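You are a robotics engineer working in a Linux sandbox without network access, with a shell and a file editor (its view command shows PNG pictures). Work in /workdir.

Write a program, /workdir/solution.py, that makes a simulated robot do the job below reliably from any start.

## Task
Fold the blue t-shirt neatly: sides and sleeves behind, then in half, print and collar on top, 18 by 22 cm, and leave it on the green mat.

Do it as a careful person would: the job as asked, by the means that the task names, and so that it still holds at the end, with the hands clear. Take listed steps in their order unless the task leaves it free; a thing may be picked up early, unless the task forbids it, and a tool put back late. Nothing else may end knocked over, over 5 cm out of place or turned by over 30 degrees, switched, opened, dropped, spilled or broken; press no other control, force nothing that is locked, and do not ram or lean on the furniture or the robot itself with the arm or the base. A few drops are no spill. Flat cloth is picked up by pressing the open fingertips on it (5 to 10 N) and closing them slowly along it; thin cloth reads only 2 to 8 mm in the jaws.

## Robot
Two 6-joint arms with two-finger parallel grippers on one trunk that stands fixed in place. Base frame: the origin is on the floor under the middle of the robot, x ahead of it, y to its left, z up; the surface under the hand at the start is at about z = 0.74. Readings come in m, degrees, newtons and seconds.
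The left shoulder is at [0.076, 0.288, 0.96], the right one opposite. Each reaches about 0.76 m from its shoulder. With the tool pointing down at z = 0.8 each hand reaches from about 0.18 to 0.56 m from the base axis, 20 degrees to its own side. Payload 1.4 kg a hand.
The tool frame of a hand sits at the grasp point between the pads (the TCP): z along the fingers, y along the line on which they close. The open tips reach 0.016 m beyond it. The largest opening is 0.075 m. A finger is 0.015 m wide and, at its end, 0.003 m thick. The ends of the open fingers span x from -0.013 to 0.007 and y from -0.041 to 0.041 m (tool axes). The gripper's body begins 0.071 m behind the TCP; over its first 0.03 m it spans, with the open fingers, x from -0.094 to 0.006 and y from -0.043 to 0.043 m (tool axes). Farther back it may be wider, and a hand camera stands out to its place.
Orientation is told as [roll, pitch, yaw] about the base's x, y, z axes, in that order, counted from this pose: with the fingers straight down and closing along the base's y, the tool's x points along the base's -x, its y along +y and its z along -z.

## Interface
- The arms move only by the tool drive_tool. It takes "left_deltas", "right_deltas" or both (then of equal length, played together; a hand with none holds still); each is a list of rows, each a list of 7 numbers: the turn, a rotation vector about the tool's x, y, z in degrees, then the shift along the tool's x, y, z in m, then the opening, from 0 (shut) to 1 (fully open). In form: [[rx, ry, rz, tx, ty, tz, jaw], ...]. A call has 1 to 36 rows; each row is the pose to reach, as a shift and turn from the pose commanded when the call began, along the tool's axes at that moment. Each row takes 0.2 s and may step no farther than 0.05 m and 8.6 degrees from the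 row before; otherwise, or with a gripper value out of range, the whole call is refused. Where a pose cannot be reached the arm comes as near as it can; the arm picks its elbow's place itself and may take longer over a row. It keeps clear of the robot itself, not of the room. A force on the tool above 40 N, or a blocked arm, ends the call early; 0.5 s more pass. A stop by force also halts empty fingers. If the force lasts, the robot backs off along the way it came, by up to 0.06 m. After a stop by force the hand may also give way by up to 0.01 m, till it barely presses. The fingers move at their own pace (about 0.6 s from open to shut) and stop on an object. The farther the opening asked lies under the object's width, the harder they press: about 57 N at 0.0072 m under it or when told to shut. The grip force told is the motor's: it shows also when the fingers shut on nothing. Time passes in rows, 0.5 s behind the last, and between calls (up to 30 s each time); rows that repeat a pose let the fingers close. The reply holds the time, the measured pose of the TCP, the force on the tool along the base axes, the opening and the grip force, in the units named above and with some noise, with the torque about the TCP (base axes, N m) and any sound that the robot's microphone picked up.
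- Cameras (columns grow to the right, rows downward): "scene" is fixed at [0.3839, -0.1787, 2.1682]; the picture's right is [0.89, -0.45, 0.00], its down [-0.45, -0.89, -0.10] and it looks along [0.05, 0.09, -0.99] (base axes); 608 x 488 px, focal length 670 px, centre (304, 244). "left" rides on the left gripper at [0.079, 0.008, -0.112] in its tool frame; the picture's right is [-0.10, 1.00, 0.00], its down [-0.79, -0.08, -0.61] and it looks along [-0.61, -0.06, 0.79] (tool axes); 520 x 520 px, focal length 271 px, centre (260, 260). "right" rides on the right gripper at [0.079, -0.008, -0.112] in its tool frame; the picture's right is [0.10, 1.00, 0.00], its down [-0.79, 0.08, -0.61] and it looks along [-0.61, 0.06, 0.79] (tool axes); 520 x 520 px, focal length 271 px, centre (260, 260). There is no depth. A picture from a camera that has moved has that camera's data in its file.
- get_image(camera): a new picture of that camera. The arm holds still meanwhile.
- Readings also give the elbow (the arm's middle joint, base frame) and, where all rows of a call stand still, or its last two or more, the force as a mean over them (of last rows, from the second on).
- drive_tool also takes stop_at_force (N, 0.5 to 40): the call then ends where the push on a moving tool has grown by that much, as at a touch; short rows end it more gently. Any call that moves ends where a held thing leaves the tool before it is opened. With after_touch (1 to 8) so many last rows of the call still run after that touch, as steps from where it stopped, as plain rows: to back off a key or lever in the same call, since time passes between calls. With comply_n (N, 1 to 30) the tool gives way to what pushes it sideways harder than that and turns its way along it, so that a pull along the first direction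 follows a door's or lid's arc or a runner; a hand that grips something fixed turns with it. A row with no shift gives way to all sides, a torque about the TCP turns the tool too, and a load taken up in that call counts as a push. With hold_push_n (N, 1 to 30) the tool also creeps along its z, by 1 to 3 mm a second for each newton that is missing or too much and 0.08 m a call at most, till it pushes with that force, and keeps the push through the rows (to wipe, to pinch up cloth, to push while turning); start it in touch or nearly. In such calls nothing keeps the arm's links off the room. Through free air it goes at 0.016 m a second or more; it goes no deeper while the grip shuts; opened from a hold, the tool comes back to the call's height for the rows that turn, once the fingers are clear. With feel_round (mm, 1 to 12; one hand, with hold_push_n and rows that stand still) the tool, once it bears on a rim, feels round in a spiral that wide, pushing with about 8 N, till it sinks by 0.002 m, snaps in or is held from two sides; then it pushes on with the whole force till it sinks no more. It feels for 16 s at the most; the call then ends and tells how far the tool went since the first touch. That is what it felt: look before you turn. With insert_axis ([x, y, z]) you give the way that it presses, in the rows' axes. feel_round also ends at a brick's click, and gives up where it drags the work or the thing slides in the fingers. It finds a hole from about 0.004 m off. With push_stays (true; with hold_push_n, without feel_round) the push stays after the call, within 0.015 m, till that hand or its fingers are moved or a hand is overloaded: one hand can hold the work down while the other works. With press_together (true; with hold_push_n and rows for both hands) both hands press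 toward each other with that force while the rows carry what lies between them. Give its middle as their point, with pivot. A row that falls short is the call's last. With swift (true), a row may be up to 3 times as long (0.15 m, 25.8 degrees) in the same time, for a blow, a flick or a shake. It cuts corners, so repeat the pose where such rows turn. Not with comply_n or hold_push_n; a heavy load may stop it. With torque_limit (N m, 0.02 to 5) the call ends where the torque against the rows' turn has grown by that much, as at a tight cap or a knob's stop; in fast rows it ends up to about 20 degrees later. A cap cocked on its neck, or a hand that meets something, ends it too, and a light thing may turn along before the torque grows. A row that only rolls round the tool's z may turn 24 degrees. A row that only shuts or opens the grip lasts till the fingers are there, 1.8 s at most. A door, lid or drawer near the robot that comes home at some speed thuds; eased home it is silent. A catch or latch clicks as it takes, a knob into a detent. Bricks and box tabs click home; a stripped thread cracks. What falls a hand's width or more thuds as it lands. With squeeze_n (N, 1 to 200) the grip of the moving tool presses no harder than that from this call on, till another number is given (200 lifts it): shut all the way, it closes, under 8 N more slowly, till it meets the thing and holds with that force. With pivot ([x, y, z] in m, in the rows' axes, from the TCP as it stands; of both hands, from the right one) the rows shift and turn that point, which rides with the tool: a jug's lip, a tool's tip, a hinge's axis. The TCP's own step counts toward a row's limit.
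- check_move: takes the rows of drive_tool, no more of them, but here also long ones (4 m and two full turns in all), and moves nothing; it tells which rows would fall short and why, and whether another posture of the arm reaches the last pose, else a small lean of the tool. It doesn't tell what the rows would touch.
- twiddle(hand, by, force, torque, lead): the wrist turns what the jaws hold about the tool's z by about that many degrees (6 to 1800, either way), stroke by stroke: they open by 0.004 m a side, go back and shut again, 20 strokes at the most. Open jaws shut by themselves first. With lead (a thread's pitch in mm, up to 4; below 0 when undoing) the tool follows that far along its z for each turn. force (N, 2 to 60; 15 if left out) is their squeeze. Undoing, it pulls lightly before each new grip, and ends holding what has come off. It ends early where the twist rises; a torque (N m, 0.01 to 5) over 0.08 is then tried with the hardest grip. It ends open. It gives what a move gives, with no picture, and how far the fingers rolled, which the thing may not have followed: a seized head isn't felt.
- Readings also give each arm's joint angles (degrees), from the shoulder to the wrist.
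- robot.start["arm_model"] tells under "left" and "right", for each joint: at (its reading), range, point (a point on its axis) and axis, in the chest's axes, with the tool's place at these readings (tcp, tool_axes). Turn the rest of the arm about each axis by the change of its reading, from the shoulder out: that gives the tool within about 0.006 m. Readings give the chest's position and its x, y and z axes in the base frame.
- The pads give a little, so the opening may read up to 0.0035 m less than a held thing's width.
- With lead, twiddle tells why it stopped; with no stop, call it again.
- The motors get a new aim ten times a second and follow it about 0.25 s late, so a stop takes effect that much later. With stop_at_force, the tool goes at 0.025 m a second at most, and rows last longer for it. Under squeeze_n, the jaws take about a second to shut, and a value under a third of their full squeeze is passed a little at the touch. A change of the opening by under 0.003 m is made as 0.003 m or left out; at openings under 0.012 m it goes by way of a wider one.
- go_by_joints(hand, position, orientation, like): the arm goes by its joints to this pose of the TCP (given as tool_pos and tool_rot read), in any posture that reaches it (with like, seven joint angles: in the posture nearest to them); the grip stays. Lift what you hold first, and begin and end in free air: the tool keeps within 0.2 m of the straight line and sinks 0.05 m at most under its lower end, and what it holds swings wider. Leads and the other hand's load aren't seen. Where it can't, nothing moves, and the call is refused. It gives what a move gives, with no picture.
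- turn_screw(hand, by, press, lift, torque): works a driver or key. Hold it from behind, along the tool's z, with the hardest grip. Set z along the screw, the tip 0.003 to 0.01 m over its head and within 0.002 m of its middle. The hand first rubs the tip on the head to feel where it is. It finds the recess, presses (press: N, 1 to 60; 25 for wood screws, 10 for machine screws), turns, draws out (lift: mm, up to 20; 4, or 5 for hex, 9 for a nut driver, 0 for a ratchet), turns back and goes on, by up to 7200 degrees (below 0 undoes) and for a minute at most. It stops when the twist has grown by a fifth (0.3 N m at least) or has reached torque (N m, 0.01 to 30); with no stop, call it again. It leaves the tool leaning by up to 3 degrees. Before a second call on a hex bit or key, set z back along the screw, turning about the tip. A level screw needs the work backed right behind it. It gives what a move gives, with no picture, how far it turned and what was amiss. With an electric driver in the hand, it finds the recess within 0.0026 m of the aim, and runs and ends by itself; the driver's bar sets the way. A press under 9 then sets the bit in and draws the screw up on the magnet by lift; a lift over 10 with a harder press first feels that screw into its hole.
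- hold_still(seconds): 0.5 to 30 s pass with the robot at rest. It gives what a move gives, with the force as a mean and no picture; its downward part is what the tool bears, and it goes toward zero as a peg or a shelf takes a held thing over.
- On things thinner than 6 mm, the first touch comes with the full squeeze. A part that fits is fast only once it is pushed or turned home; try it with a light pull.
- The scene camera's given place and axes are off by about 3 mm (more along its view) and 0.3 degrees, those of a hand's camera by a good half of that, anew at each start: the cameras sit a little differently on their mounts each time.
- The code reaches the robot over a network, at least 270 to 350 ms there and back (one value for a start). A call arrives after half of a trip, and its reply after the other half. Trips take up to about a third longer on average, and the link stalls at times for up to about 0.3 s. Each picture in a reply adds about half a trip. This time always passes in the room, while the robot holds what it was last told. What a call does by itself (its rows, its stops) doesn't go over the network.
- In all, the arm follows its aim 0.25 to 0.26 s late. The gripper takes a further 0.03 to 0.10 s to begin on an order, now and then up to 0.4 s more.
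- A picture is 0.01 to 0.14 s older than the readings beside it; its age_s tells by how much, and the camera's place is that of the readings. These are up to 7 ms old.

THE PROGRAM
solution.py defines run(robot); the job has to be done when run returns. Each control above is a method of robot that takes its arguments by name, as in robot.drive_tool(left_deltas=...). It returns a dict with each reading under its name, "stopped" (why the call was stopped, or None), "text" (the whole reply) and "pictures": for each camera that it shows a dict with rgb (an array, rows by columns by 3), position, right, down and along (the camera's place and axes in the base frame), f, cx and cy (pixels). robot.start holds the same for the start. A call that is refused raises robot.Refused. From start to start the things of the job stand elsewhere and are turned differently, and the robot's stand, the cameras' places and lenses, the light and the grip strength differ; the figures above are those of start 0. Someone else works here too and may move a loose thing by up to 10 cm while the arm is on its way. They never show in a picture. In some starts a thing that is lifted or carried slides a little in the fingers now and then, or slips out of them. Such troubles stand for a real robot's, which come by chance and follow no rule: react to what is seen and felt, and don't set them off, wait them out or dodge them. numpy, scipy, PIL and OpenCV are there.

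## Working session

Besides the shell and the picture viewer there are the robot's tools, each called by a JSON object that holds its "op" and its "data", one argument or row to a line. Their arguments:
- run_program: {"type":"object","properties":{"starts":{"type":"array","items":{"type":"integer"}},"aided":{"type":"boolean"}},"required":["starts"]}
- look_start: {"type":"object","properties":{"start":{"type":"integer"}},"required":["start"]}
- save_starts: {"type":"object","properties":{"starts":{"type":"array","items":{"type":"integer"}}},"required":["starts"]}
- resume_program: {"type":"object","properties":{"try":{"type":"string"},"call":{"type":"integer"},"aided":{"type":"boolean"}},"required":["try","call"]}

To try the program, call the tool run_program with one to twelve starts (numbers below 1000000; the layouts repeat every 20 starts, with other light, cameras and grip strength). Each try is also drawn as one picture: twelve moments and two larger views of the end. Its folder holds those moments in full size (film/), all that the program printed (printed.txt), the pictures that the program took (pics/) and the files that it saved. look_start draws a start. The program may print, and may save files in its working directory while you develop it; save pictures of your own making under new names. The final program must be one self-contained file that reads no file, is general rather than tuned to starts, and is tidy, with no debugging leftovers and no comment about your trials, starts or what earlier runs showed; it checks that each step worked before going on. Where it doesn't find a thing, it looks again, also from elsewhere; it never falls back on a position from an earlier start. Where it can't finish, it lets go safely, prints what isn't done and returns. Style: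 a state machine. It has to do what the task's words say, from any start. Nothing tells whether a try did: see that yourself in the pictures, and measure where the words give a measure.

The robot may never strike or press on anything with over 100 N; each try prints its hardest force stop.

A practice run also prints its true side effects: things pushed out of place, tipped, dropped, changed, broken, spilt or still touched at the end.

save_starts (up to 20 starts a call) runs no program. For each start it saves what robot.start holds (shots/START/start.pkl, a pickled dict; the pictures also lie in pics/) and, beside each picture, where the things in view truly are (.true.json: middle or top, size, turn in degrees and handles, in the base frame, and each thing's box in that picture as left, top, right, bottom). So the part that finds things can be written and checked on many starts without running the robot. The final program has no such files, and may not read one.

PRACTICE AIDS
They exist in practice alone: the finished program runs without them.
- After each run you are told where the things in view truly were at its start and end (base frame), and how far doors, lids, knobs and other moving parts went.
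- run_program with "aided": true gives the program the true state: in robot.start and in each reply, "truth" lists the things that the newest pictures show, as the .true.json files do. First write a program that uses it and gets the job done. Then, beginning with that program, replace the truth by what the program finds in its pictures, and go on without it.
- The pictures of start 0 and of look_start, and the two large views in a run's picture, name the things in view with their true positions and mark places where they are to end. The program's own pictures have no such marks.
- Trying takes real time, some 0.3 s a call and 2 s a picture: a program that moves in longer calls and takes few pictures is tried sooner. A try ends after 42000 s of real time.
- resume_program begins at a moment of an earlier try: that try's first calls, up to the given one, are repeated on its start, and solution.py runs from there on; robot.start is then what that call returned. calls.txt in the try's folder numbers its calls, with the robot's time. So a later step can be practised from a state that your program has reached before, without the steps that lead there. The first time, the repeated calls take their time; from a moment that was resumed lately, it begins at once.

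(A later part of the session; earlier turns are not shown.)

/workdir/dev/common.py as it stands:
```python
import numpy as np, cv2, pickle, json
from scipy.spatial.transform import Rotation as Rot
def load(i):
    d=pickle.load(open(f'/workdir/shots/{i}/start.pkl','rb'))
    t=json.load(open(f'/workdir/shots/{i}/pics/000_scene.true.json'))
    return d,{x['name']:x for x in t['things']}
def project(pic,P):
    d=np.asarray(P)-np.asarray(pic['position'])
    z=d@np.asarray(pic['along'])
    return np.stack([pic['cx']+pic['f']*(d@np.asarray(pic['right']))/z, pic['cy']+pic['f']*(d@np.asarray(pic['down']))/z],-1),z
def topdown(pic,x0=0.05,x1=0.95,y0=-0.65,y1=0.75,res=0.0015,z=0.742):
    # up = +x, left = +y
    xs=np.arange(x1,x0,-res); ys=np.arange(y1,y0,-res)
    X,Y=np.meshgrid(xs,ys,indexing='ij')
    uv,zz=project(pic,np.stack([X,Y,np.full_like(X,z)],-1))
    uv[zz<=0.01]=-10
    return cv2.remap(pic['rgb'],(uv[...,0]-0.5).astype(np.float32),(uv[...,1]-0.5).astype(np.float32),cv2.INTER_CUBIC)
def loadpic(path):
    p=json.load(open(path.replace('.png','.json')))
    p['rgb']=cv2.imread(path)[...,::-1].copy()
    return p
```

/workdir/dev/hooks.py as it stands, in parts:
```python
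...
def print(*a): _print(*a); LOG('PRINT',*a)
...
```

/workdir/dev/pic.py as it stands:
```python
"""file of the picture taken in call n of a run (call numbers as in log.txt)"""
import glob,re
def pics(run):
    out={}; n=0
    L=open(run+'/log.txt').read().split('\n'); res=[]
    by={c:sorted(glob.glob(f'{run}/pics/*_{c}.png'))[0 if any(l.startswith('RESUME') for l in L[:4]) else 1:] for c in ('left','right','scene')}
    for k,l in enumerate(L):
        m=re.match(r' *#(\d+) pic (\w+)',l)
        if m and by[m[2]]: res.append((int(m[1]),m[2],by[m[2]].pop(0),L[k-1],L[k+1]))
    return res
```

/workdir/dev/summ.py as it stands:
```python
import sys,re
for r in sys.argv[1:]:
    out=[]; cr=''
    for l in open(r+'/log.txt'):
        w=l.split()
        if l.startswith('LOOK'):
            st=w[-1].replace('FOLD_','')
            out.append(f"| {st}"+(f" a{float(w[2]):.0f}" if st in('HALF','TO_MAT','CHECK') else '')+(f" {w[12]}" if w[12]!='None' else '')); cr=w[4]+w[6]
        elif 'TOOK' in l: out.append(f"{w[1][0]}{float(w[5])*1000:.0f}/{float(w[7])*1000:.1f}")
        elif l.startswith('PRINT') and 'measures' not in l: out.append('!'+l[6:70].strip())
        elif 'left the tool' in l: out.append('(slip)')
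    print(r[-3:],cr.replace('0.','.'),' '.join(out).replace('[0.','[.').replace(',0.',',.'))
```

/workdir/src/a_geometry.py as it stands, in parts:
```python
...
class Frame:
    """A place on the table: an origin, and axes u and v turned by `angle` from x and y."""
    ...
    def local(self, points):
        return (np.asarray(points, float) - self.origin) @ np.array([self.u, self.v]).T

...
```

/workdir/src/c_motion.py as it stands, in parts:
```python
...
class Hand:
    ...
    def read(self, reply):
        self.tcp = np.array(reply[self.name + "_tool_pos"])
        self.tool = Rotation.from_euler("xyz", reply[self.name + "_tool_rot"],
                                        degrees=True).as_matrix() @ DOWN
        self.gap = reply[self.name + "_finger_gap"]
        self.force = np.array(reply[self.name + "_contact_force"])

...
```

{"op": "run_program", "data": {
  "starts": [140,141,142,144,145,148,151,153,156,157]
}}

```text
start 140: the program ran to its end; ended at 184 s after 84 calls; force stops 0; side effects: none; picture: runs/017_start140/film.png
truly, at the start (base frame, m): green mat top [0.55, -0.302, 0.743], turned -90.0 degrees; blue t-shirt middle [0.493, 0.213, 0.742], its own corners (two of the hem, then the upper outer ends) [[0.593, -0.054, 0.742], [0.271, 0.033, 0.742], [0.279, 0.39, 0.743], [0.766, 0.257, 0.743]], the middle of its top edge [0.546, 0.408, 0.742], 100% lying open
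truly, at the end (base frame, m): green mat top [0.55, -0.302, 0.743], turned -90.0 degrees; blue t-shirt middle [0.552, -0.303, 0.755], its own corners (two of the hem, then the upper outer ends) [[0.659, -0.289, 0.76], [0.654, -0.317, 0.754], [0.575, -0.247, 0.758], [0.578, -0.358, 0.755]], the middle of its top edge [0.651, -0.303, 0.758], 26% lying open
The folded shirt lies on the mat and measures 18.8 by 21.4 cm.

start 141: the program ran to its end; ended at 180 s after 84 calls; force stops 0; side effects: none; picture: runs/017_start141/film.png
truly, at the start (base frame, m): green mat top [0.55, -0.302, 0.743], turned -90.0 degrees; blue t-shirt middle [0.503, 0.225, 0.742], its own corners (two of the hem, then the upper outer ends) [[0.676, -0.002, 0.742], [0.343, -0.011, 0.742], [0.247, 0.333, 0.743], [0.752, 0.347, 0.743]], the middle of its top edge [0.497, 0.428, 0.742], 100% lying open
truly, at the end (base frame, m): green mat top [0.55, -0.302, 0.743], turned -90.0 degrees; blue t-shirt middle [0.554, -0.293, 0.755], its own corners (two of the hem, then the upper outer ends) [[0.663, -0.273, 0.759], [0.661, -0.311, 0.754], [0.563, -0.231, 0.76], [0.585, -0.345, 0.753]], the middle of its top edge [0.649, -0.293, 0.752], 25% lying open
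The folded shirt lies on the mat and measures 18.4 by 21.6 cm.

start 142: the program ran to its end; ended at 233 s after 103 calls; force stops 0; side effects: none; picture: runs/017_start142/film.png
truly, at the start (base frame, m): green mat top [0.5, -0.202, 0.743], turned -90.0 degrees; blue t-shirt middle [0.424, 0.281, 0.742], its own corners (two of the hem, then the upper outer ends) [[0.556, 0.028, 0.742], [0.226, 0.076, 0.742], [0.191, 0.431, 0.743], [0.69, 0.359, 0.743]], the middle of its top edge [0.453, 0.482, 0.742], 100% lying open
truly, at the end (base frame, m): green mat top [0.5, -0.202, 0.743], turned -90.0 degrees; blue t-shirt middle [0.5, -0.215, 0.756], its own corners (two of the hem, then the upper outer ends) [[0.595, -0.196, 0.759], [0.608, -0.222, 0.753], [0.503, -0.15, 0.759], [0.505, -0.231, 0.748]], the middle of its top edge [0.598, -0.203, 0.754], 25% lying open
The folded shirt lies on the mat and measures 17.9 by 22.1 cm.

start 144: the program ran to its end; ended at 191 s after 84 calls; force stops 0; side effects: none; picture: runs/017_start144/film.png
truly, at the start (base frame, m): green mat top [0.55, -0.302, 0.743], turned -90.0 degrees; blue t-shirt middle [0.471, 0.142, 0.742], its own corners (two of the hem, then the upper outer ends) [[0.603, -0.111, 0.742], [0.273, -0.064, 0.742], [0.237, 0.291, 0.743], [0.737, 0.22, 0.743]], the middle of its top edge [0.499, 0.343, 0.742], 100% lying open
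truly, at the end (base frame, m): green mat top [0.55, -0.302, 0.743], turned -90.0 degrees; blue t-shirt middle [0.547, -0.312, 0.757], its own corners (two of the hem, then the upper outer ends) [[0.653, -0.293, 0.754], [0.655, -0.326, 0.756], [0.546, -0.251, 0.761], [0.556, -0.324, 0.754]], the middle of its top edge [0.644, -0.295, 0.757], 24% lying open
The folded shirt lies on the mat and measures 18.0 by 21.5 cm.

start 145: the program ran to its end; ended at 332 s after 146 calls; force stops 0; side effects: none; picture: runs/017_start145/film.png
truly, at the start (base frame, m): green mat top [0.5, -0.202, 0.743], turned -90.0 degrees; blue t-shirt middle [0.447, 0.318, 0.742], its own corners (two of the hem, then the upper outer ends) [[0.653, 0.121, 0.742], [0.326, 0.06, 0.742], [0.178, 0.384, 0.743], [0.674, 0.477, 0.743]], the middle of its top edge [0.41, 0.517, 0.742], 100% lying open
truly, at the end (base frame, m): green mat top [0.5, -0.202, 0.743], turned -90.0 degrees; blue t-shirt middle [0.526, 0.224, 0.747], its own corners (two of the hem, then the upper outer ends) [[0.69, 0.017, 0.742], [0.365, 0.005, 0.742], [0.403, 0.374, 0.744], [0.711, 0.37, 0.741]], the middle of its top edge [0.49, 0.388, 0.751], 78% lying open
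While trying to fold the near side and sleeve behind: the fingers did not get hold of the cloth. Looking again.
While trying to fold the near side and sleeve behind: the fingers did not get hold of the cloth. Looking again.
While trying to fold the near side and sleeve behind: the fingers did not get hold of the cloth. Looking again.
While trying to fold the near side and sleeve behind: the fingers did not get hold of the cloth. Looking again.
While trying to fold the near side and sleeve behind: the fingers did not get hold of the cloth. Looking again.
While trying to fold the near side and sleeve behind: the fingers did not get hold of the cloth. Looking again.
Gave up trying to fold the near side and sleeve behind.
Not done: fold the near side and sleeve behind; fold the far side and sleeve behind; fold the shirt in half; lay the folded shirt on the mat.

start 148: the program ran to its end; ended at 195 s after 84 calls; force stops 0; side effects: none; picture: runs/017_start148/film.png
truly, at the start (base frame, m): green mat top [0.55, -0.202, 0.743], turned -90.0 degrees; blue t-shirt middle [0.511, 0.318, 0.742], its own corners (two of the hem, then the upper outer ends) [[0.605, 0.048, 0.742], [0.285, 0.143, 0.742], [0.302, 0.5, 0.743], [0.785, 0.356, 0.743]], the middle of its top edge [0.568, 0.512, 0.742], 100% lying open
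truly, at the end (base frame, m): green mat top [0.55, -0.202, 0.743], turned -90.0 degrees; blue t-shirt middle [0.546, -0.21, 0.756], its own corners (two of the hem, then the upper outer ends) [[0.634, -0.185, 0.755], [0.648, -0.2, 0.753], [0.544, -0.142, 0.761], [0.584, -0.272, 0.754]], the middle of its top edge [0.647, -0.2, 0.756], 24% lying open
The folded shirt lies on the mat and measures 18.0 by 21.2 cm.

start 151: the program ran to its end; ended at 185 s after 84 calls; force stops 0; side effects: none; picture: runs/017_start151/film.png
truly, at the start (base frame, m): green mat top [0.55, -0.302, 0.743], turned -90.0 degrees; blue t-shirt middle [0.519, 0.19, 0.742], its own corners (two of the hem, then the upper outer ends) [[0.719, -0.014, 0.742], [0.39, -0.064, 0.742], [0.252, 0.265, 0.743], [0.751, 0.342, 0.743]], the middle of its top edge [0.488, 0.39, 0.742], 100% lying open
truly, at the end (base frame, m): green mat top [0.55, -0.302, 0.743], turned -90.0 degrees; blue t-shirt middle [0.543, -0.294, 0.756], its own corners (two of the hem, then the upper outer ends) [[0.658, -0.272, 0.756], [0.654, -0.314, 0.763], [0.546, -0.229, 0.76], [0.546, -0.328, 0.753]], the middle of its top edge [0.634, -0.298, 0.75], 26% lying open
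The folded shirt lies on the mat and measures 18.7 by 22.2 cm.

start 153: the program ran to its end; ended at 222 s after 94 calls; force stops 0; side effects: none; picture: runs/017_start153/film.png
truly, at the start (base frame, m): green mat top [0.5, -0.202, 0.743], turned -90.0 degrees; blue t-shirt middle [0.437, 0.328, 0.742], its own corners (two of the hem, then the upper outer ends) [[0.613, 0.104, 0.742], [0.281, 0.089, 0.742], [0.18, 0.432, 0.743], [0.684, 0.453, 0.743]], the middle of its top edge [0.428, 0.531, 0.742], 100% lying open
truly, at the end (base frame, m): green mat top [0.5, -0.202, 0.743], turned -90.0 degrees; blue t-shirt middle [0.499, -0.191, 0.755], its own corners (two of the hem, then the upper outer ends) [[0.591, -0.129, 0.752], [0.611, -0.195, 0.76], [0.504, -0.135, 0.761], [0.521, -0.245, 0.754]], the middle of its top edge [0.596, -0.184, 0.752], 28% lying open
The folded shirt lies on the mat and measures 20.4 by 21.4 cm.

start 156: the program ran to its end; ended at 214 s after 92 calls; force stops 0; side effects: none; picture: runs/017_start156/film.png
truly, at the start (base frame, m): green mat top [0.55, -0.352, 0.743], turned -90.0 degrees; blue t-shirt middle [0.46, 0.148, 0.742], its own corners (two of the hem, then the upper outer ends) [[0.647, -0.068, 0.742], [0.316, -0.098, 0.742], [0.199, 0.239, 0.743], [0.701, 0.285, 0.743]], the middle of its top edge [0.442, 0.35, 0.742], 100% lying open
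truly, at the end (base frame, m): green mat top [0.55, -0.352, 0.743], turned -90.0 degrees; blue t-shirt middle [0.542, -0.361, 0.756], its own corners (two of the hem, then the upper outer ends) [[0.646, -0.332, 0.755], [0.655, -0.38, 0.761], [0.549, -0.297, 0.759], [0.56, -0.412, 0.753]], the middle of its top edge [0.643, -0.365, 0.756], 25% lying open
The folded shirt lies on the mat and measures 19.8 by 22.0 cm.

start 157: the program ran to its end; ended at 228 s after 103 calls; force stops 0; side effects: none; picture: runs/017_start157/film.png
truly, at the start (base frame, m): green mat top [0.5, -0.202, 0.743], turned -90.0 degrees; blue t-shirt middle [0.409, 0.351, 0.742], its own corners (two of the hem, then the upper outer ends) [[0.544, 0.1, 0.742], [0.214, 0.143, 0.742], [0.173, 0.497, 0.743], [0.673, 0.432, 0.743]], the middle of its top edge [0.435, 0.552, 0.742], 100% lying open
truly, at the end (base frame, m): green mat top [0.5, -0.202, 0.743], turned -90.0 degrees; blue t-shirt middle [0.495, -0.216, 0.756], its own corners (two of the hem, then the upper outer ends) [[0.606, -0.195, 0.758], [0.607, -0.233, 0.772], [0.491, -0.161, 0.76], [0.503, -0.239, 0.749]], the middle of its top edge [0.581, -0.204, 0.758], 26% lying open
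The folded shirt lies on the mat and measures 18.4 by 22.5 cm.
```

```bash
cd /workdir && python dev/summ.py runs/017* | cut -c1-420; python dev/stages.py /tmp/s.png CHECK 1 330 5 runs/017_start14[01248] runs/017_start15*; cut -c1-230 runs/017_start145/log.txt | head -70
```

```text
140 [.087,.097][.082,.081] | NEAR l24/2.6 r24/2.2 | DRAW_IN | FAR l27/2.2 r23/2.2 | TURN | HALF a87 l34/2.9 r32/3.6 | TO_MAT a88 [.181,.214] r32/6.0 | CHECK a90 [.188,.214]
141 [.092,.089][.084,.09] | NEAR l21/1.8 r25/2.4 | DRAW_IN | FAR l23/2.2 r21/2.0 | TURN | HALF a88 l33/4.2 r34/2.9 | TO_MAT a86 [.185,.213] r31/4.0 | CHECK a90 [.184,.216]
142 [.088,.094][.085,.086] | SQUARE | NEAR l22/1.8 r19/0.0 r25/2.2 | DRAW_IN | FAR l20/1.8 r22/2.1 | TURN | HALF a98 l33/3.6 r30/2.7 | TO_MAT a96 [.194,.219] r40/7.9 | CHECK a98 [.179,.221]
144 [.09,.088][.081,.081] | NEAR l24/1.7 r23/2.1 | DRAW_IN | FAR l23/1.9 r23/2.5 | TURN | HALF a92 l35/3.2 r26/3.4 | TO_MAT a94 [.178,.211] r36/5.5 | CHECK a98 [.18,.215]
145 [.3,.3][.3,.3] | SQUARE | SQUARE | SQUARE | SQUARE | SQUARE | SQUARE | NEAR l19/0.0 r23/0.0 !While trying to fold the near side and sleeve behind: the finger | NEAR l25/0.0 r23/0.0 !While trying to fold the near side and sleeve behind: the finger | NEAR l30/0.0 r24/0.0 !While trying to fold the near side and sleeve behind: the finger | NEAR l29/0.0 r25/0.0 !While trying to fold the near side and sleeve behind: th
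148 [.093,.079][.08,.09] | NEAR l24/2.1 r25/2.3 | DRAW_IN | FAR l19/2.1 r23/2.1 | TURN | HALF a99 l32/3.5 r33/3.0 | TO_MAT a98 [.172,.211] r36/4.6 | CHECK a103 [.18,.212]
151 [.087,.081][.092,.089] | NEAR l20/2.4 r25/2.0 | DRAW_IN | FAR l19/2.0 r23/3.0 | TURN | HALF a91 l31/3.2 r28/3.2 | TO_MAT a88 [.179,.219] r34/6.8 | CHECK a93 [.187,.222]
153 [.084,.078][.095,.101] | SQUARE | NEAR l21/2.0 r20/1.9 | DRAW_IN | FAR l20/2.2 r22/2.2 | TURN | HALF a96 l31/3.0 r31/3.4 | TO_MAT a102 [.189,.212] r29/5.3 | CHECK a100 [.204,.214]
156 [.082,.083][.092,.093] | SQUARE | NEAR l21/1.8 r25/3.2 | DRAW_IN | FAR l21/1.8 r23/2.1 | TURN | HALF a94 l29/3.2 r29/2.4 | TO_MAT a93 [.181,.214] r36/4.9 | CHECK a98 [.198,.22]
157 [.085,.087][.081,.097] | SQUARE | NEAR l21/2.4 r18/0.0 r24/2.2 | DRAW_IN | FAR l21/1.9 r24/2.4 | TURN | HALF a97 l31/2.7 r28/4.3 | TO_MAT a100 [.191,.217] r37/7.3 | CHECK a99 [.184,.225]
cal True [-0.981,-1.761,0.728]
cal True [4.102,1.435,1.334]
   #1 t=3.8 rows=13 l:[0.1956,0.5275,0.9744][-1.6,0.6,45.7] F[-2.6,-6.0,-3.8] g0.04 r:[0.1967,-0.5268,0.9752][0.2,-4.4,-43.6] F[-1.6,4.6,-3.6] g0.0402 
   #2 pic scene
LOOK [0.487,0.09] 10.47 near [0.3,0.3] far [0.3,0.3] in 1 out 0.002594 size None mat [0.497,-0.203] -> SQUARE
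SLIDE [0.368,0.404,0.743,100.474,0.,0.,0.05] [0.435,0.307,0.743,90.,0.,0.,0.05] [0.461,0.121,0.743,55.474,13.603,19.773,0.05] [0.475,0.012,0.743,45.,4.243,4.243,0.05]
   #3 t=10.2 rows=21 l:[0.3705,0.4037,0.7984][-0.1,1.9,101.0] F[0.3,0.2,2.3] g0.049 r:[0.4538,0.1176,0.8073][0.3,-29.5,56.8] F[0.8,1.2,2.3] g0.0491 
   #4 pic scene
   #5 t=13.3 rows=7 l:[0.3678,0.4002,0.7597][0.5,2.0,101.5] F[-0.4,0.7,3.0] g0.049 r:[0.4537,0.1163,0.7694][-0.2,-28.7,57.7] F[-8.5,-8.5,5.6] g0.0491 
   #6 t=15.2 rows=5 l:[0.3679,0.4002,0.7591][0.5,2.0,101.4] F[-1.4,0.9,7.0] g0.049 r:[0.4567,0.118,0.7693][-0.3,-29.2,57.7] F[-5.9,-5.9,5.5] g0.0491 
  pressed left [0.367,0.403,0.743,100.633,0.01,-0.047,0.049]
  pressed right [0.465,0.126,0.75,55.726,14.097,20.56,0.049]
   #7 t=18.7 rows=13 l:[0.4353,0.3069,0.7588][0.0,2.0,90.6] F[-5.0,0.8,5.4] g0.049 r:[0.4842,0.0366,0.7638][2.2,-15.6,46.9] F[-8.2,-4.5,5.8] g0.0493 
   #8 t=20.4 rows=4 l:[0.4358,0.3045,0.7586][0.0,2.0,90.7] F[-3.8,1.5,6.3] g0.049 r:[0.475,0.0136,0.7619][2.1,-16.6,46.0] F[5.1,5.1,8.2] g0.0493 
   #9 t=21.7 rows=2 l:[0.4362,0.3037,0.7584][0.0,2.0,90.7] F[-2.1,1.7,7.3] g0.049 r:[0.4723,0.0081,0.7624][1.9,-17.2,46.1] F[8.5,9.7,6.2] g0.0493 
   #10 t=23.8 rows=6 l:[0.4341,0.3038,0.8024][1.5,2.2,90.7] F[0.1,0.7,-3.6] g0.049 r:[0.4767,0.0113,0.7912][1.5,-9.5,46.4] F[3.7,2.0,-1.7] g0.0491 
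   #11 t=28.7 rows=20 l:[0.1974,0.5263,0.9785][-1.6,0.5,45.9] F[-2.5,-6.8,-3.6] g0.04 r:[0.1993,-0.5205,0.9769][0.5,-4.3,-43.8] F[0.1,0.3,0.4] g0.0402 
   #12 pic scene
LOOK [0.503,-0.011] 7.147 near [0.3,0.3] far [0.3,0.3] in 0.636 out 0.01071 size None mat [0.497,-0.203] -> SQUARE
SLIDE [0.402,0.308,0.743,97.147,0.,0.,0.05] [0.435,0.307,0.743,90.,0.,0.,0.05] [0.478,0.021,0.743,142.147,0.,0.,0.05] [0.475,0.012,0.743,135.,0.,0.,0.05]
   #13 t=37.0 rows=30 l:[0.4038,0.3053,0.8008][0.2,1.9,97.5] F[-0.8,0.7,1.3] g0.049 r:[0.4875,0.0236,0.8099][-5.6,-0.7,143.1] F[0.6,-0.7,2.7] g0.0491 
   #14 pic scene
   #15 t=40.1 rows=8 l:[0.4039,0.3062,0.7595][1.0,1.9,98.1] F[-0.1,-0.8,3.0] g0.049 r:[0.4814,0.0204,0.7624][-4.9,-0.3,143.8] F[2.2,0.9,5.2] g0.0491 
   #16 t=42.0 rows=5 l:[0.4042,0.306,0.7585][1.0,1.9,98.1] F[-1.4,0.1,6.2] g0.049 r:[0.4819,0.0206,0.762][-5.0,-0.1,143.8] F[-0.8,-2.1,5.5] g0.0491 
  pressed left [0.404,0.309,0.742,97.324,-0.026,-0.131,0.049]
  pressed right [0.48,0.022,0.745,142.361,0.709,0.325,0.049]
   #17 t=44.3 rows=7 l:[0.4322,0.3025,0.7584][0.7,2.7,91.4] F[-5.8,-1.0,6.2] g0.049 r:[0.4888,0.0215,0.7617][-7.1,-0.3,137.2] F[5.1,5.0,6.7] g0.0491 
   #18 t=45.8 rows=3 l:[0.4352,0.3029,0.7588][0.8,2.7,91.3] F[-6.0,0.0,6.0] g0.049 r:[0.4869,0.0202,0.7639][-10.3,0.0,137.2] F[6.2,6.1,6.4] g0.049 
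   #19 t=47.3 rows=3 l:[0.4362,0.3032,0.7585][0.6,2.7,91.2] F[-5.4,0.0,6.6] g0.049 r:[0.4848,0.0188,0.7655][-13.1,0.3,137.2] F[7.3,6.7,6.6] g0.0489 
   #20 t=49.4 rows=6 l:[0.4303,0.3011,0.8039][1.5,2.5,91.0] F[-1.7,0.2,-2.8] g0.049 r:[0.4865,0.0187,0.7902][-2.8,-0.9,136.6] F[-4.1,-3.8,-2.1] g0.0491 
   #21 t=56.5 rows=31 l:[0.1989,0.5259,0.9743][-1.7,0.3,45.9] F[0.9,-1.2,-0.4] g0.04 r:[0.201,-0.5234,0.9824][0.2,-4.3,-43.8] F[-1.1,3.3,-1.7] g0.0402 
   #22 pic scene
LOOK [0.506,-0.012] 7.78 near [0.3,0.3] far [0.3,0.3] in 0.5314 out 0.002285 size None mat [0.497,-0.203] -> SQUARE
SLIDE [0.402,0.307,0.743,97.78,0.,0.,0.05] [0.435,0.307,0.743,90.,0.,0.,0.05] [0.482,0.02,0.743,142.78,0.,0.,0.05] [0.475,0.012,0.743,135.,0.,0.,0.05]
   #23 t=65.0 rows=31 l:[0.4043,0.3046,0.7999][0.3,2.0,98.4] F[-3.7,-1.3,2.7] g0.049 r:[0.4892,0.0226,0.8088][-5.4,-0.6,143.6] F[-2.1,-2.7,1.9] g0.0491 
   #24 pic scene
   #25 t=68.1 rows=8 l:[0.402,0.3039,0.7587][1.3,1.7,98.4] F[0.3,0.1,3.8] g0.049 r:[0.4851,0.0207,0.7627][-4.9,-0.2,144.3] F[-0.2,-1.4,3.0] g0.0491 
   #26 t=70.0 rows=5 l:[0.4027,0.3035,0.7582][1.1,1.7,98.4] F[-1.4,1.0,7.0] g0.049 r:[0.4852,0.021,0.7621][-4.9,-0.2,144.3] F[-2.5,-2.8,5.8] g0.0491 
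  pressed left [0.402,0.307,0.742,97.624,-0.128,0.043,0.049]
  pressed right [0.483,0.023,0.745,142.853,0.517,0.337,0.049]
   #27 t=72.3 rows=7 l:[0.4325,0.302,0.7584][0.6,2.7,91.2] F[-4.8,-0.8,5.0] g0.049 r:[0.4912,0.0219,0.762][-7.4,0.0,136.9] F[6.3,5.4,5.9] g0.0491 
   #28 t=73.8 rows=3 l:[0.4353,0.3024,0.7583][0.6,2.7,91.0] F[-5.0,-0.3,6.0] g0.049 r:[0.4885,0.0209,0.7643][-10.9,0.4,136.9] F[6.4,6.0,7.1] g0.049 
   #29 t=75.3 rows=3 l:[0.4352,0.3031,0.7585][0.6,2.7,90.9] F[-5.8,-1.1,6.1] g0.049 r:[0.4858,0.0198,0.7662][-14.2,0.8,137.0] F[6.8,7.1,7.3] g0.0489 
   #30 t=77.3 rows=6 l:[0.4291,0.3023,0.8018][1.6,2.6,90.8] F[-2.0,-0.1,-4.5] g0.049 r:[0.4889,0.0177,0.7899][-2.9,-0.3,136.4] F[-5.3,-5.8,-2.0] g0.0491 
   #31 t=84.6 rows=32 l:[0.1957,0.5263,0.9809][-1.7,0.5,45.6] F[-3.2,-8.0,-4.2] g0.04 r:[0.1979,-0.5213,0.9802][0.3,-4.1,-43.5] F[-0.1,3.4,-2.0] g0.0402 
   #32 pic scene
LOOK [0.509,-0.012] 8.249 near [0.3,0.3] far [0.3,0.3] in 0.5341 out 0.002351 size None mat [0.497,-0.203] -> SQUARE
SLIDE [0.402,0.306,0.743,98.249,0.,0.,0.05] [0.435,0.307,0.743,90.,0.,0.,0.05] [0.484,0.019,0.743,143.249,0.,0.,0.05] [0.475,0.012,0.743,135.,0.,0.,0.05]
   #33 t=93.0 rows=31 l:[0.4049,0.3048,0.8028][0.3,1.9,98.7] F[0.2,0.7,2.4] g0.049 r:[0.4903,0.0228,0.8113][-5.6,-0.5,144.0] F[1.6,0.4,1.7] g0.0491 
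   #34 pic scene
   #35 t=96.1 rows=8 l:[0.4026,0.3014,0.7586][1.1,1.9,99.1] F[-0.5,0.5,3.6] g0.049 r:[0.4873,0.0203,0.7624][-4.8,-0.3,145.0] F[-2.4,-2.2,4.8] g0.0491 
   #36 t=98.0 rows=5 l:[0.4027,0.3014,0.7582][1.1,1.9,99.0] F[-1.8,0.7,7.0] g0.049 r:[0.4885,0.0212,0.7618][-5.2,-0.1,145.0] F[-4.1,-4.0,5.8] g0.0491 
  pressed left [0.402,0.304,0.742,98.221,-0.069,-0.166,0.049]
  pressed right [0.487,0.023,0.745,143.552,0.704,0.568,0.049]
   #37 t=100.3 rows=7 l:[0.4333,0.3021,0.7585][0.6,2.7,91.1] F[-5.9,0.0,5.0] g0.049 r:[0.4928,0.0228,0.7624][-7.7,0.2,137.1] F[4.4,3.8,7.5] g0.0491 
   #38 t=101.8 rows=3 l:[0.435,0.3022,0.7583][0.6,2.7,91.0] F[-5.5,-0.9,6.6] g0.049 r:[0.4897,0.0211,0.7649][-11.7,0.7,137.1] F[6.7,6.2,5.4] g0.0489 
   #39 t=103.3 rows=3 l:[0.435,0.3029,0.7583][0.6,2.7,90.9] F[-5.5,-0.9,6.8] g0.049 r:[0.4872,0.0198,0.7669][-15.3,1.0,137.1] F[7.3,5.7,5.6] g0.0487 
   #40 t=105.6 rows=7 l:[0.4318,0.299,0.803][1.4,2.5,90.5] F[-1.8,0.6,-2.6] g0.049 r:[0.4913,0.0177,0.7876][-2.7,-0.4,136.6] F[-0.9,-2.0,-4.1] g0.0491 
   #41 t=112.9 rows=32 l:[0.1988,0.5231,0.9778][-1.7,0.6,45.8] F[-2.6,-6.2,-4.2] g0.04 r:[0.1999,-0.523,0.9812][0.2,-4.3,-43.3] F[0.5,2.4,-0.8] g0.0402 
   #42 pic scene
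LOOK [0.513,-0.013] 8.922 near [0.3,0.3] far [0.3,0.3] in 0.5156 out 0.002435 size None mat [0.497,-0.203] -> SQUARE
SLIDE [0.402,0.303,0.743,98.922,0.,0.,0.05] [0.435,0.307,0.743,90.,0.,0.,0.05] [0.488,0.018,0.743,143.922,0.,0.,0.05] [0.475,0.012,0.743,135.,0.,0.,0.05]
   #43 t=121.2 rows=31 l:[0.4059,0.2995,0.8021][0.5,1.8,99.5] F[-3.6,-0.3,1.7] g0.049 r:[0.4953,0.0209,0.8112][-5.3,-0.5,144.7] F[-0.4,-0.4,1.5] g0.0491 
   #44 pic scene
   #45 t=124.3 rows=8 l:[0.4027,0.3,0.7586][0.8,1.8,99.6] F[-0.2,-0.1,3.6] g0.049 r:[0.4904,0.0195,0.7627][-5.4,0.0,145.3] F[3.0,1.0,4.2] g0.0491 
   #46 t=126.2 rows=5 l:[0.4027,0.2999,0.7582][0.8,1.8,99.6] F[-0.2,-0.1,6.6] g0.049 r:[0.4912,0.0201,0.7619][-5.6,0.1,145.3] F[-3.0,-3.3,6.0] g0.0491 
  pressed left [0.402,0.303,0.742,98.832,0.241,-0.03,0.049]
  pressed right [0.489,0.022,0.745,143.858,1.055,0.809,0.049]
   #47 t=128.4 rows=7 l:[0.4319,0.3003,0.7586][0.6,2.8,91.2] F[-5.7,0.3,5.8] g0.049 r:[0.4936,0.0213,0.7622][-7.8,0.7,136.9] F[1.9,1.3,5.7] g0.0491 
   #48 t=129.9 rows=3 l:[0.4347,0.3023,0.7585][0.6,2.8,90.8] F[-5.3,-0.5,5.8] g0.049 r:[0.4903,0.0198,0.7649][-11.8,1.1,136.8] F[5.6,3.3,5.6] g0.0489 
```

View /tmp/s.png

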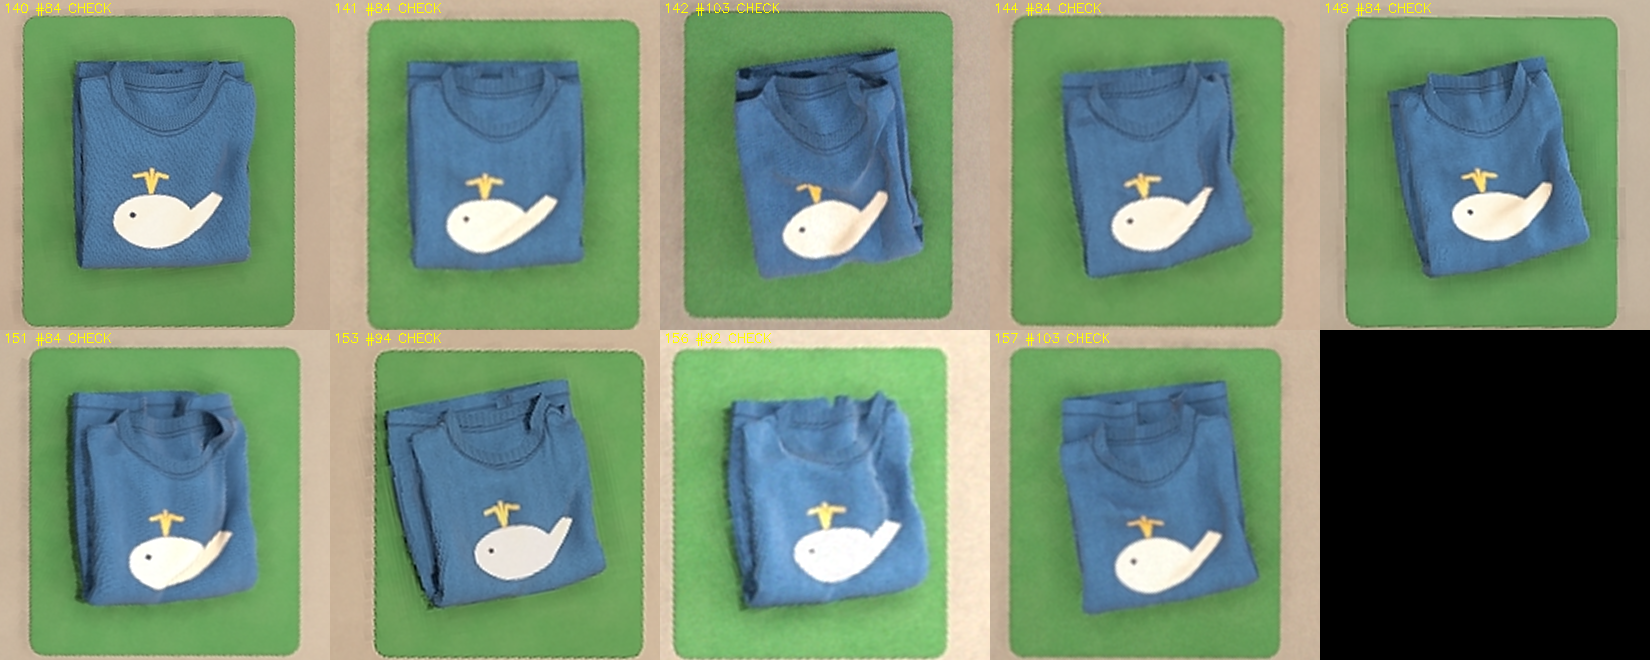

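View /workdir/runs/017_start145/film.png

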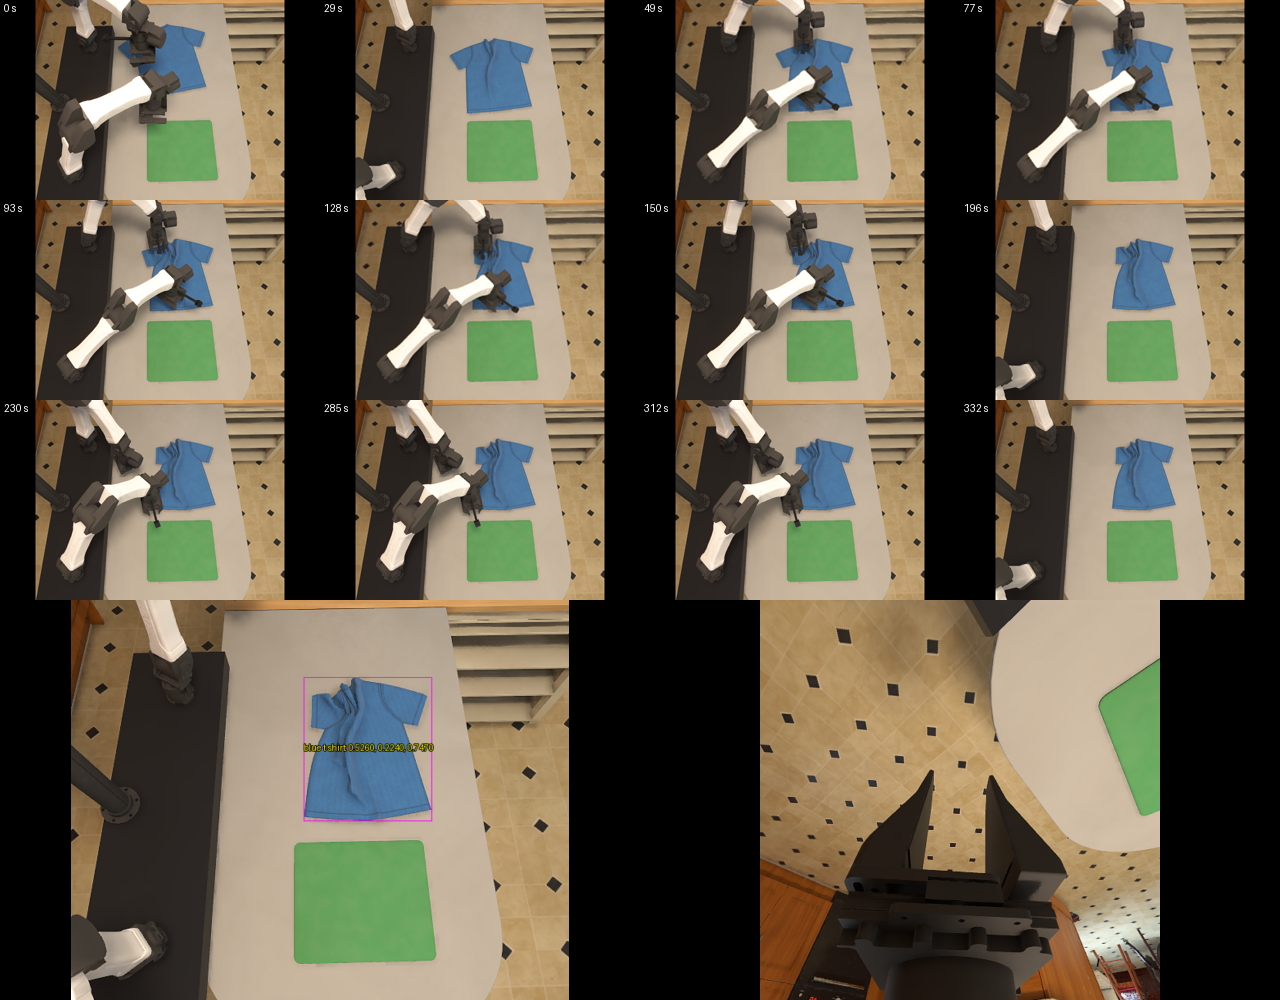

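```bash
cd /workdir && python - <<'E'
import glob,numpy as np
exec(open('src/a_geometry.py').read())
for r in sorted(glob.glob('runs/0*')):
    try: L=[l.split() for l in open(r+'/log.txt') if l.startswith(('LOOK','SLIDE'))]
    except Exception: continue
    for i,w in enumerate(L[:1]):
        if w[0]=='LOOK' and w[-1]=='SQUARE' and len(L)>i+2 and L[i+1][0]=='SLIDE':
            try:
                f=Frame(eval(w[1]),float(w[2])); P=[f.local(np.array(eval(x))[:2]) for x in L[i+1][1:5]]
                n=L[i+2]
                print(r[5:],w[1],w[2],'L at',P[0].round(2),'by',(P[1]-P[0]).round(3),'R at',P[2].round(2),'by',(P[3]-P[2]).round(3),'->',n[1],n[2],'in',n[8],n[-1])
            except Exception as e: print(r,e)
E
sed -n 1,60p dev/stages.py; python dev/stages.py /tmp/s.png FOLD_NEAR 1 400 4 runs/017_start1{42,53,56,57} runs/016_start1{32,34,39}
```

```text
009_start102 [0.391,0.059] -8.278 L at [0.06 0.33] by [ 0.066 -0.056] R at [0.02 0.03] by [ 0.108 -0.058] -> [0.521,-0.013] 2.901 in 0.7825 FOLD_NEAR
009_start105 [0.49,0.094] 10.73 L at [-0.06  0.33] by [ 0.047 -0.106] R at [-0.02  0.04] by [-0.009 -0.108] -> [0.522,0.016] 6.116 in 0.6215 FOLD_NEAR
009_start113 [0.457,0.103] 2.358 L at [0.06 0.33] by [ 0.046 -0.126] R at [0.02 0.04] by [ 0.034 -0.125] -> [0.513,-0.013] 0.7821 in 0.9801 FOLD_NEAR
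009_start116 [0.487,-0.082] 5.163 L at [0.06 0.33] by [ 0.038 -0.005] R at [0.02 0.04] by [ 0.011 -0.001] -> [0.493,-0.081] -0.08301 in 0.9579 FOLD_NEAR
009_start117 [0.374,0.117] -7.154 L at [0.06 0.33] by [ 0.096 -0.123] R at [0.02 0.03] by [ 0.133 -0.125] -> [0.529,-0.02] 5.211 in 0.6581 FOLD_NEAR
016_start132 [0.431,0.06] -5.77 L at [0.06 0.33] by [ 0.043 -0.121] R at [0.02 0.03] by [ 0.074 -0.123] -> [0.523,-0.069] 2.943 in 0.7616 FOLD_NEAR
016_start134 [0.438,0.028] -0.4261 L at [0.06 0.33] by [ 0.055 -0.045] R at [0.02 0.04] by [ 0.057 -0.045] -> [0.511,-0.008] 2.364 in 0.9894 FOLD_NEAR
016_start139 [0.44,-0.133] -0.4703 L at [0.06 0.33] by [0.052 0.053] R at [0.02 0.04] by [0.055 0.053] -> [0.504,-0.087] 1.106 in 0.9467 FOLD_NEAR
017_start142 [0.403,0.049] -7.889 L at [0.06 0.33] by [ 0.055 -0.053] R at [0.02 0.04] by [ 0.096 -0.055] -> [0.515,-0.022] 2.627 in 0.6151 FOLD_NEAR
017_start145 [0.487,0.09] 10.47 L at [-0.06  0.33] by [ 0.048 -0.108] R at [-0.02  0.04] by [-0.006 -0.11 ] -> [0.503,-0.011] 7.147 in 0.636 SQUARE
017_start153 [0.443,0.098] 2.282 L at [0.06 0.33] by [ 0.06  -0.122] R at [0.02 0.04] by [ 0.049 -0.121] -> [0.51,-0.018] 2.398 in 0.5921 FOLD_NEAR
017_start156 [0.482,-0.093] 5.285 L at [0.06 0.33] by [0.044 0.005] R at [0.02 0.04] by [0.017 0.009] -> [0.498,-0.089] 0.8619 in 1 FOLD_NEAR
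017_start157 [0.382,0.116] -7.543 L at [0.06 0.33] by [ 0.087 -0.124] R at [0.02 0.03] by [ 0.127 -0.125] -> [0.529,-0.024] 4.858 in 0.6667 FOLD_NEAR
"""one row a try: the scene picture of each LOOK from the given state on, cropped round the cloth"""
import sys,glob,re; sys.path.insert(0,'/workdir/dev')
from common import *
from pic import pics
def looks(run):
    out=[]
    for c,cam,f,prev,nxt in pics(run):
        if cam=='scene' and nxt.startswith('LOOK'):
            o=eval(nxt.split()[1]); a=float(nxt.split()[2]); st=nxt.split()[-1]; pk='size None' not in nxt
            mid=np.array(o)+(0 if pk else 0.22*np.array([-np.sin(np.radians(a)),np.cos(np.radians(a))]))
            out.append((c,st,f,mid,pk))
    return out
def tile(l,name,half=0.26,px=230):
    c,st,f,mid,pk=l
    im=topdown(loadpic(f),mid[0]-half,mid[0]+half,mid[1]-half,mid[1]+half,2*half/px,0.747)[:px,:px].copy()
    cv2.putText(im,f'{name} #{c} {st}',(3,12),0,0.42,(255,255,0)); return im
if __name__=='__main__':
    out,first,n,px=sys.argv[1],sys.argv[2],int(sys.argv[3]),int(sys.argv[4]); per=int(sys.argv[5]); rows=[]
    for r in sys.argv[6:]:
        L=looks(r); k=next((i for i,l in enumerate(L) if l[1]==first),max(0,len(L)-n))
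        t=[tile(l,r.split('start')[-1],0.17 if l[4] else 0.26,px) for l in L[k:k+n]]
        t+=[np.zeros((px,px,3),np.uint8)]*(n-len(t)); rows.append(np.hstack(t))
    while len(rows)%per: rows.append(rows[0]*0)
    cv2.imwrite(out,np.vstack([np.hstack(rows[k:k+per]) for k in range(0,len(rows),per)])[...,::-1])
```

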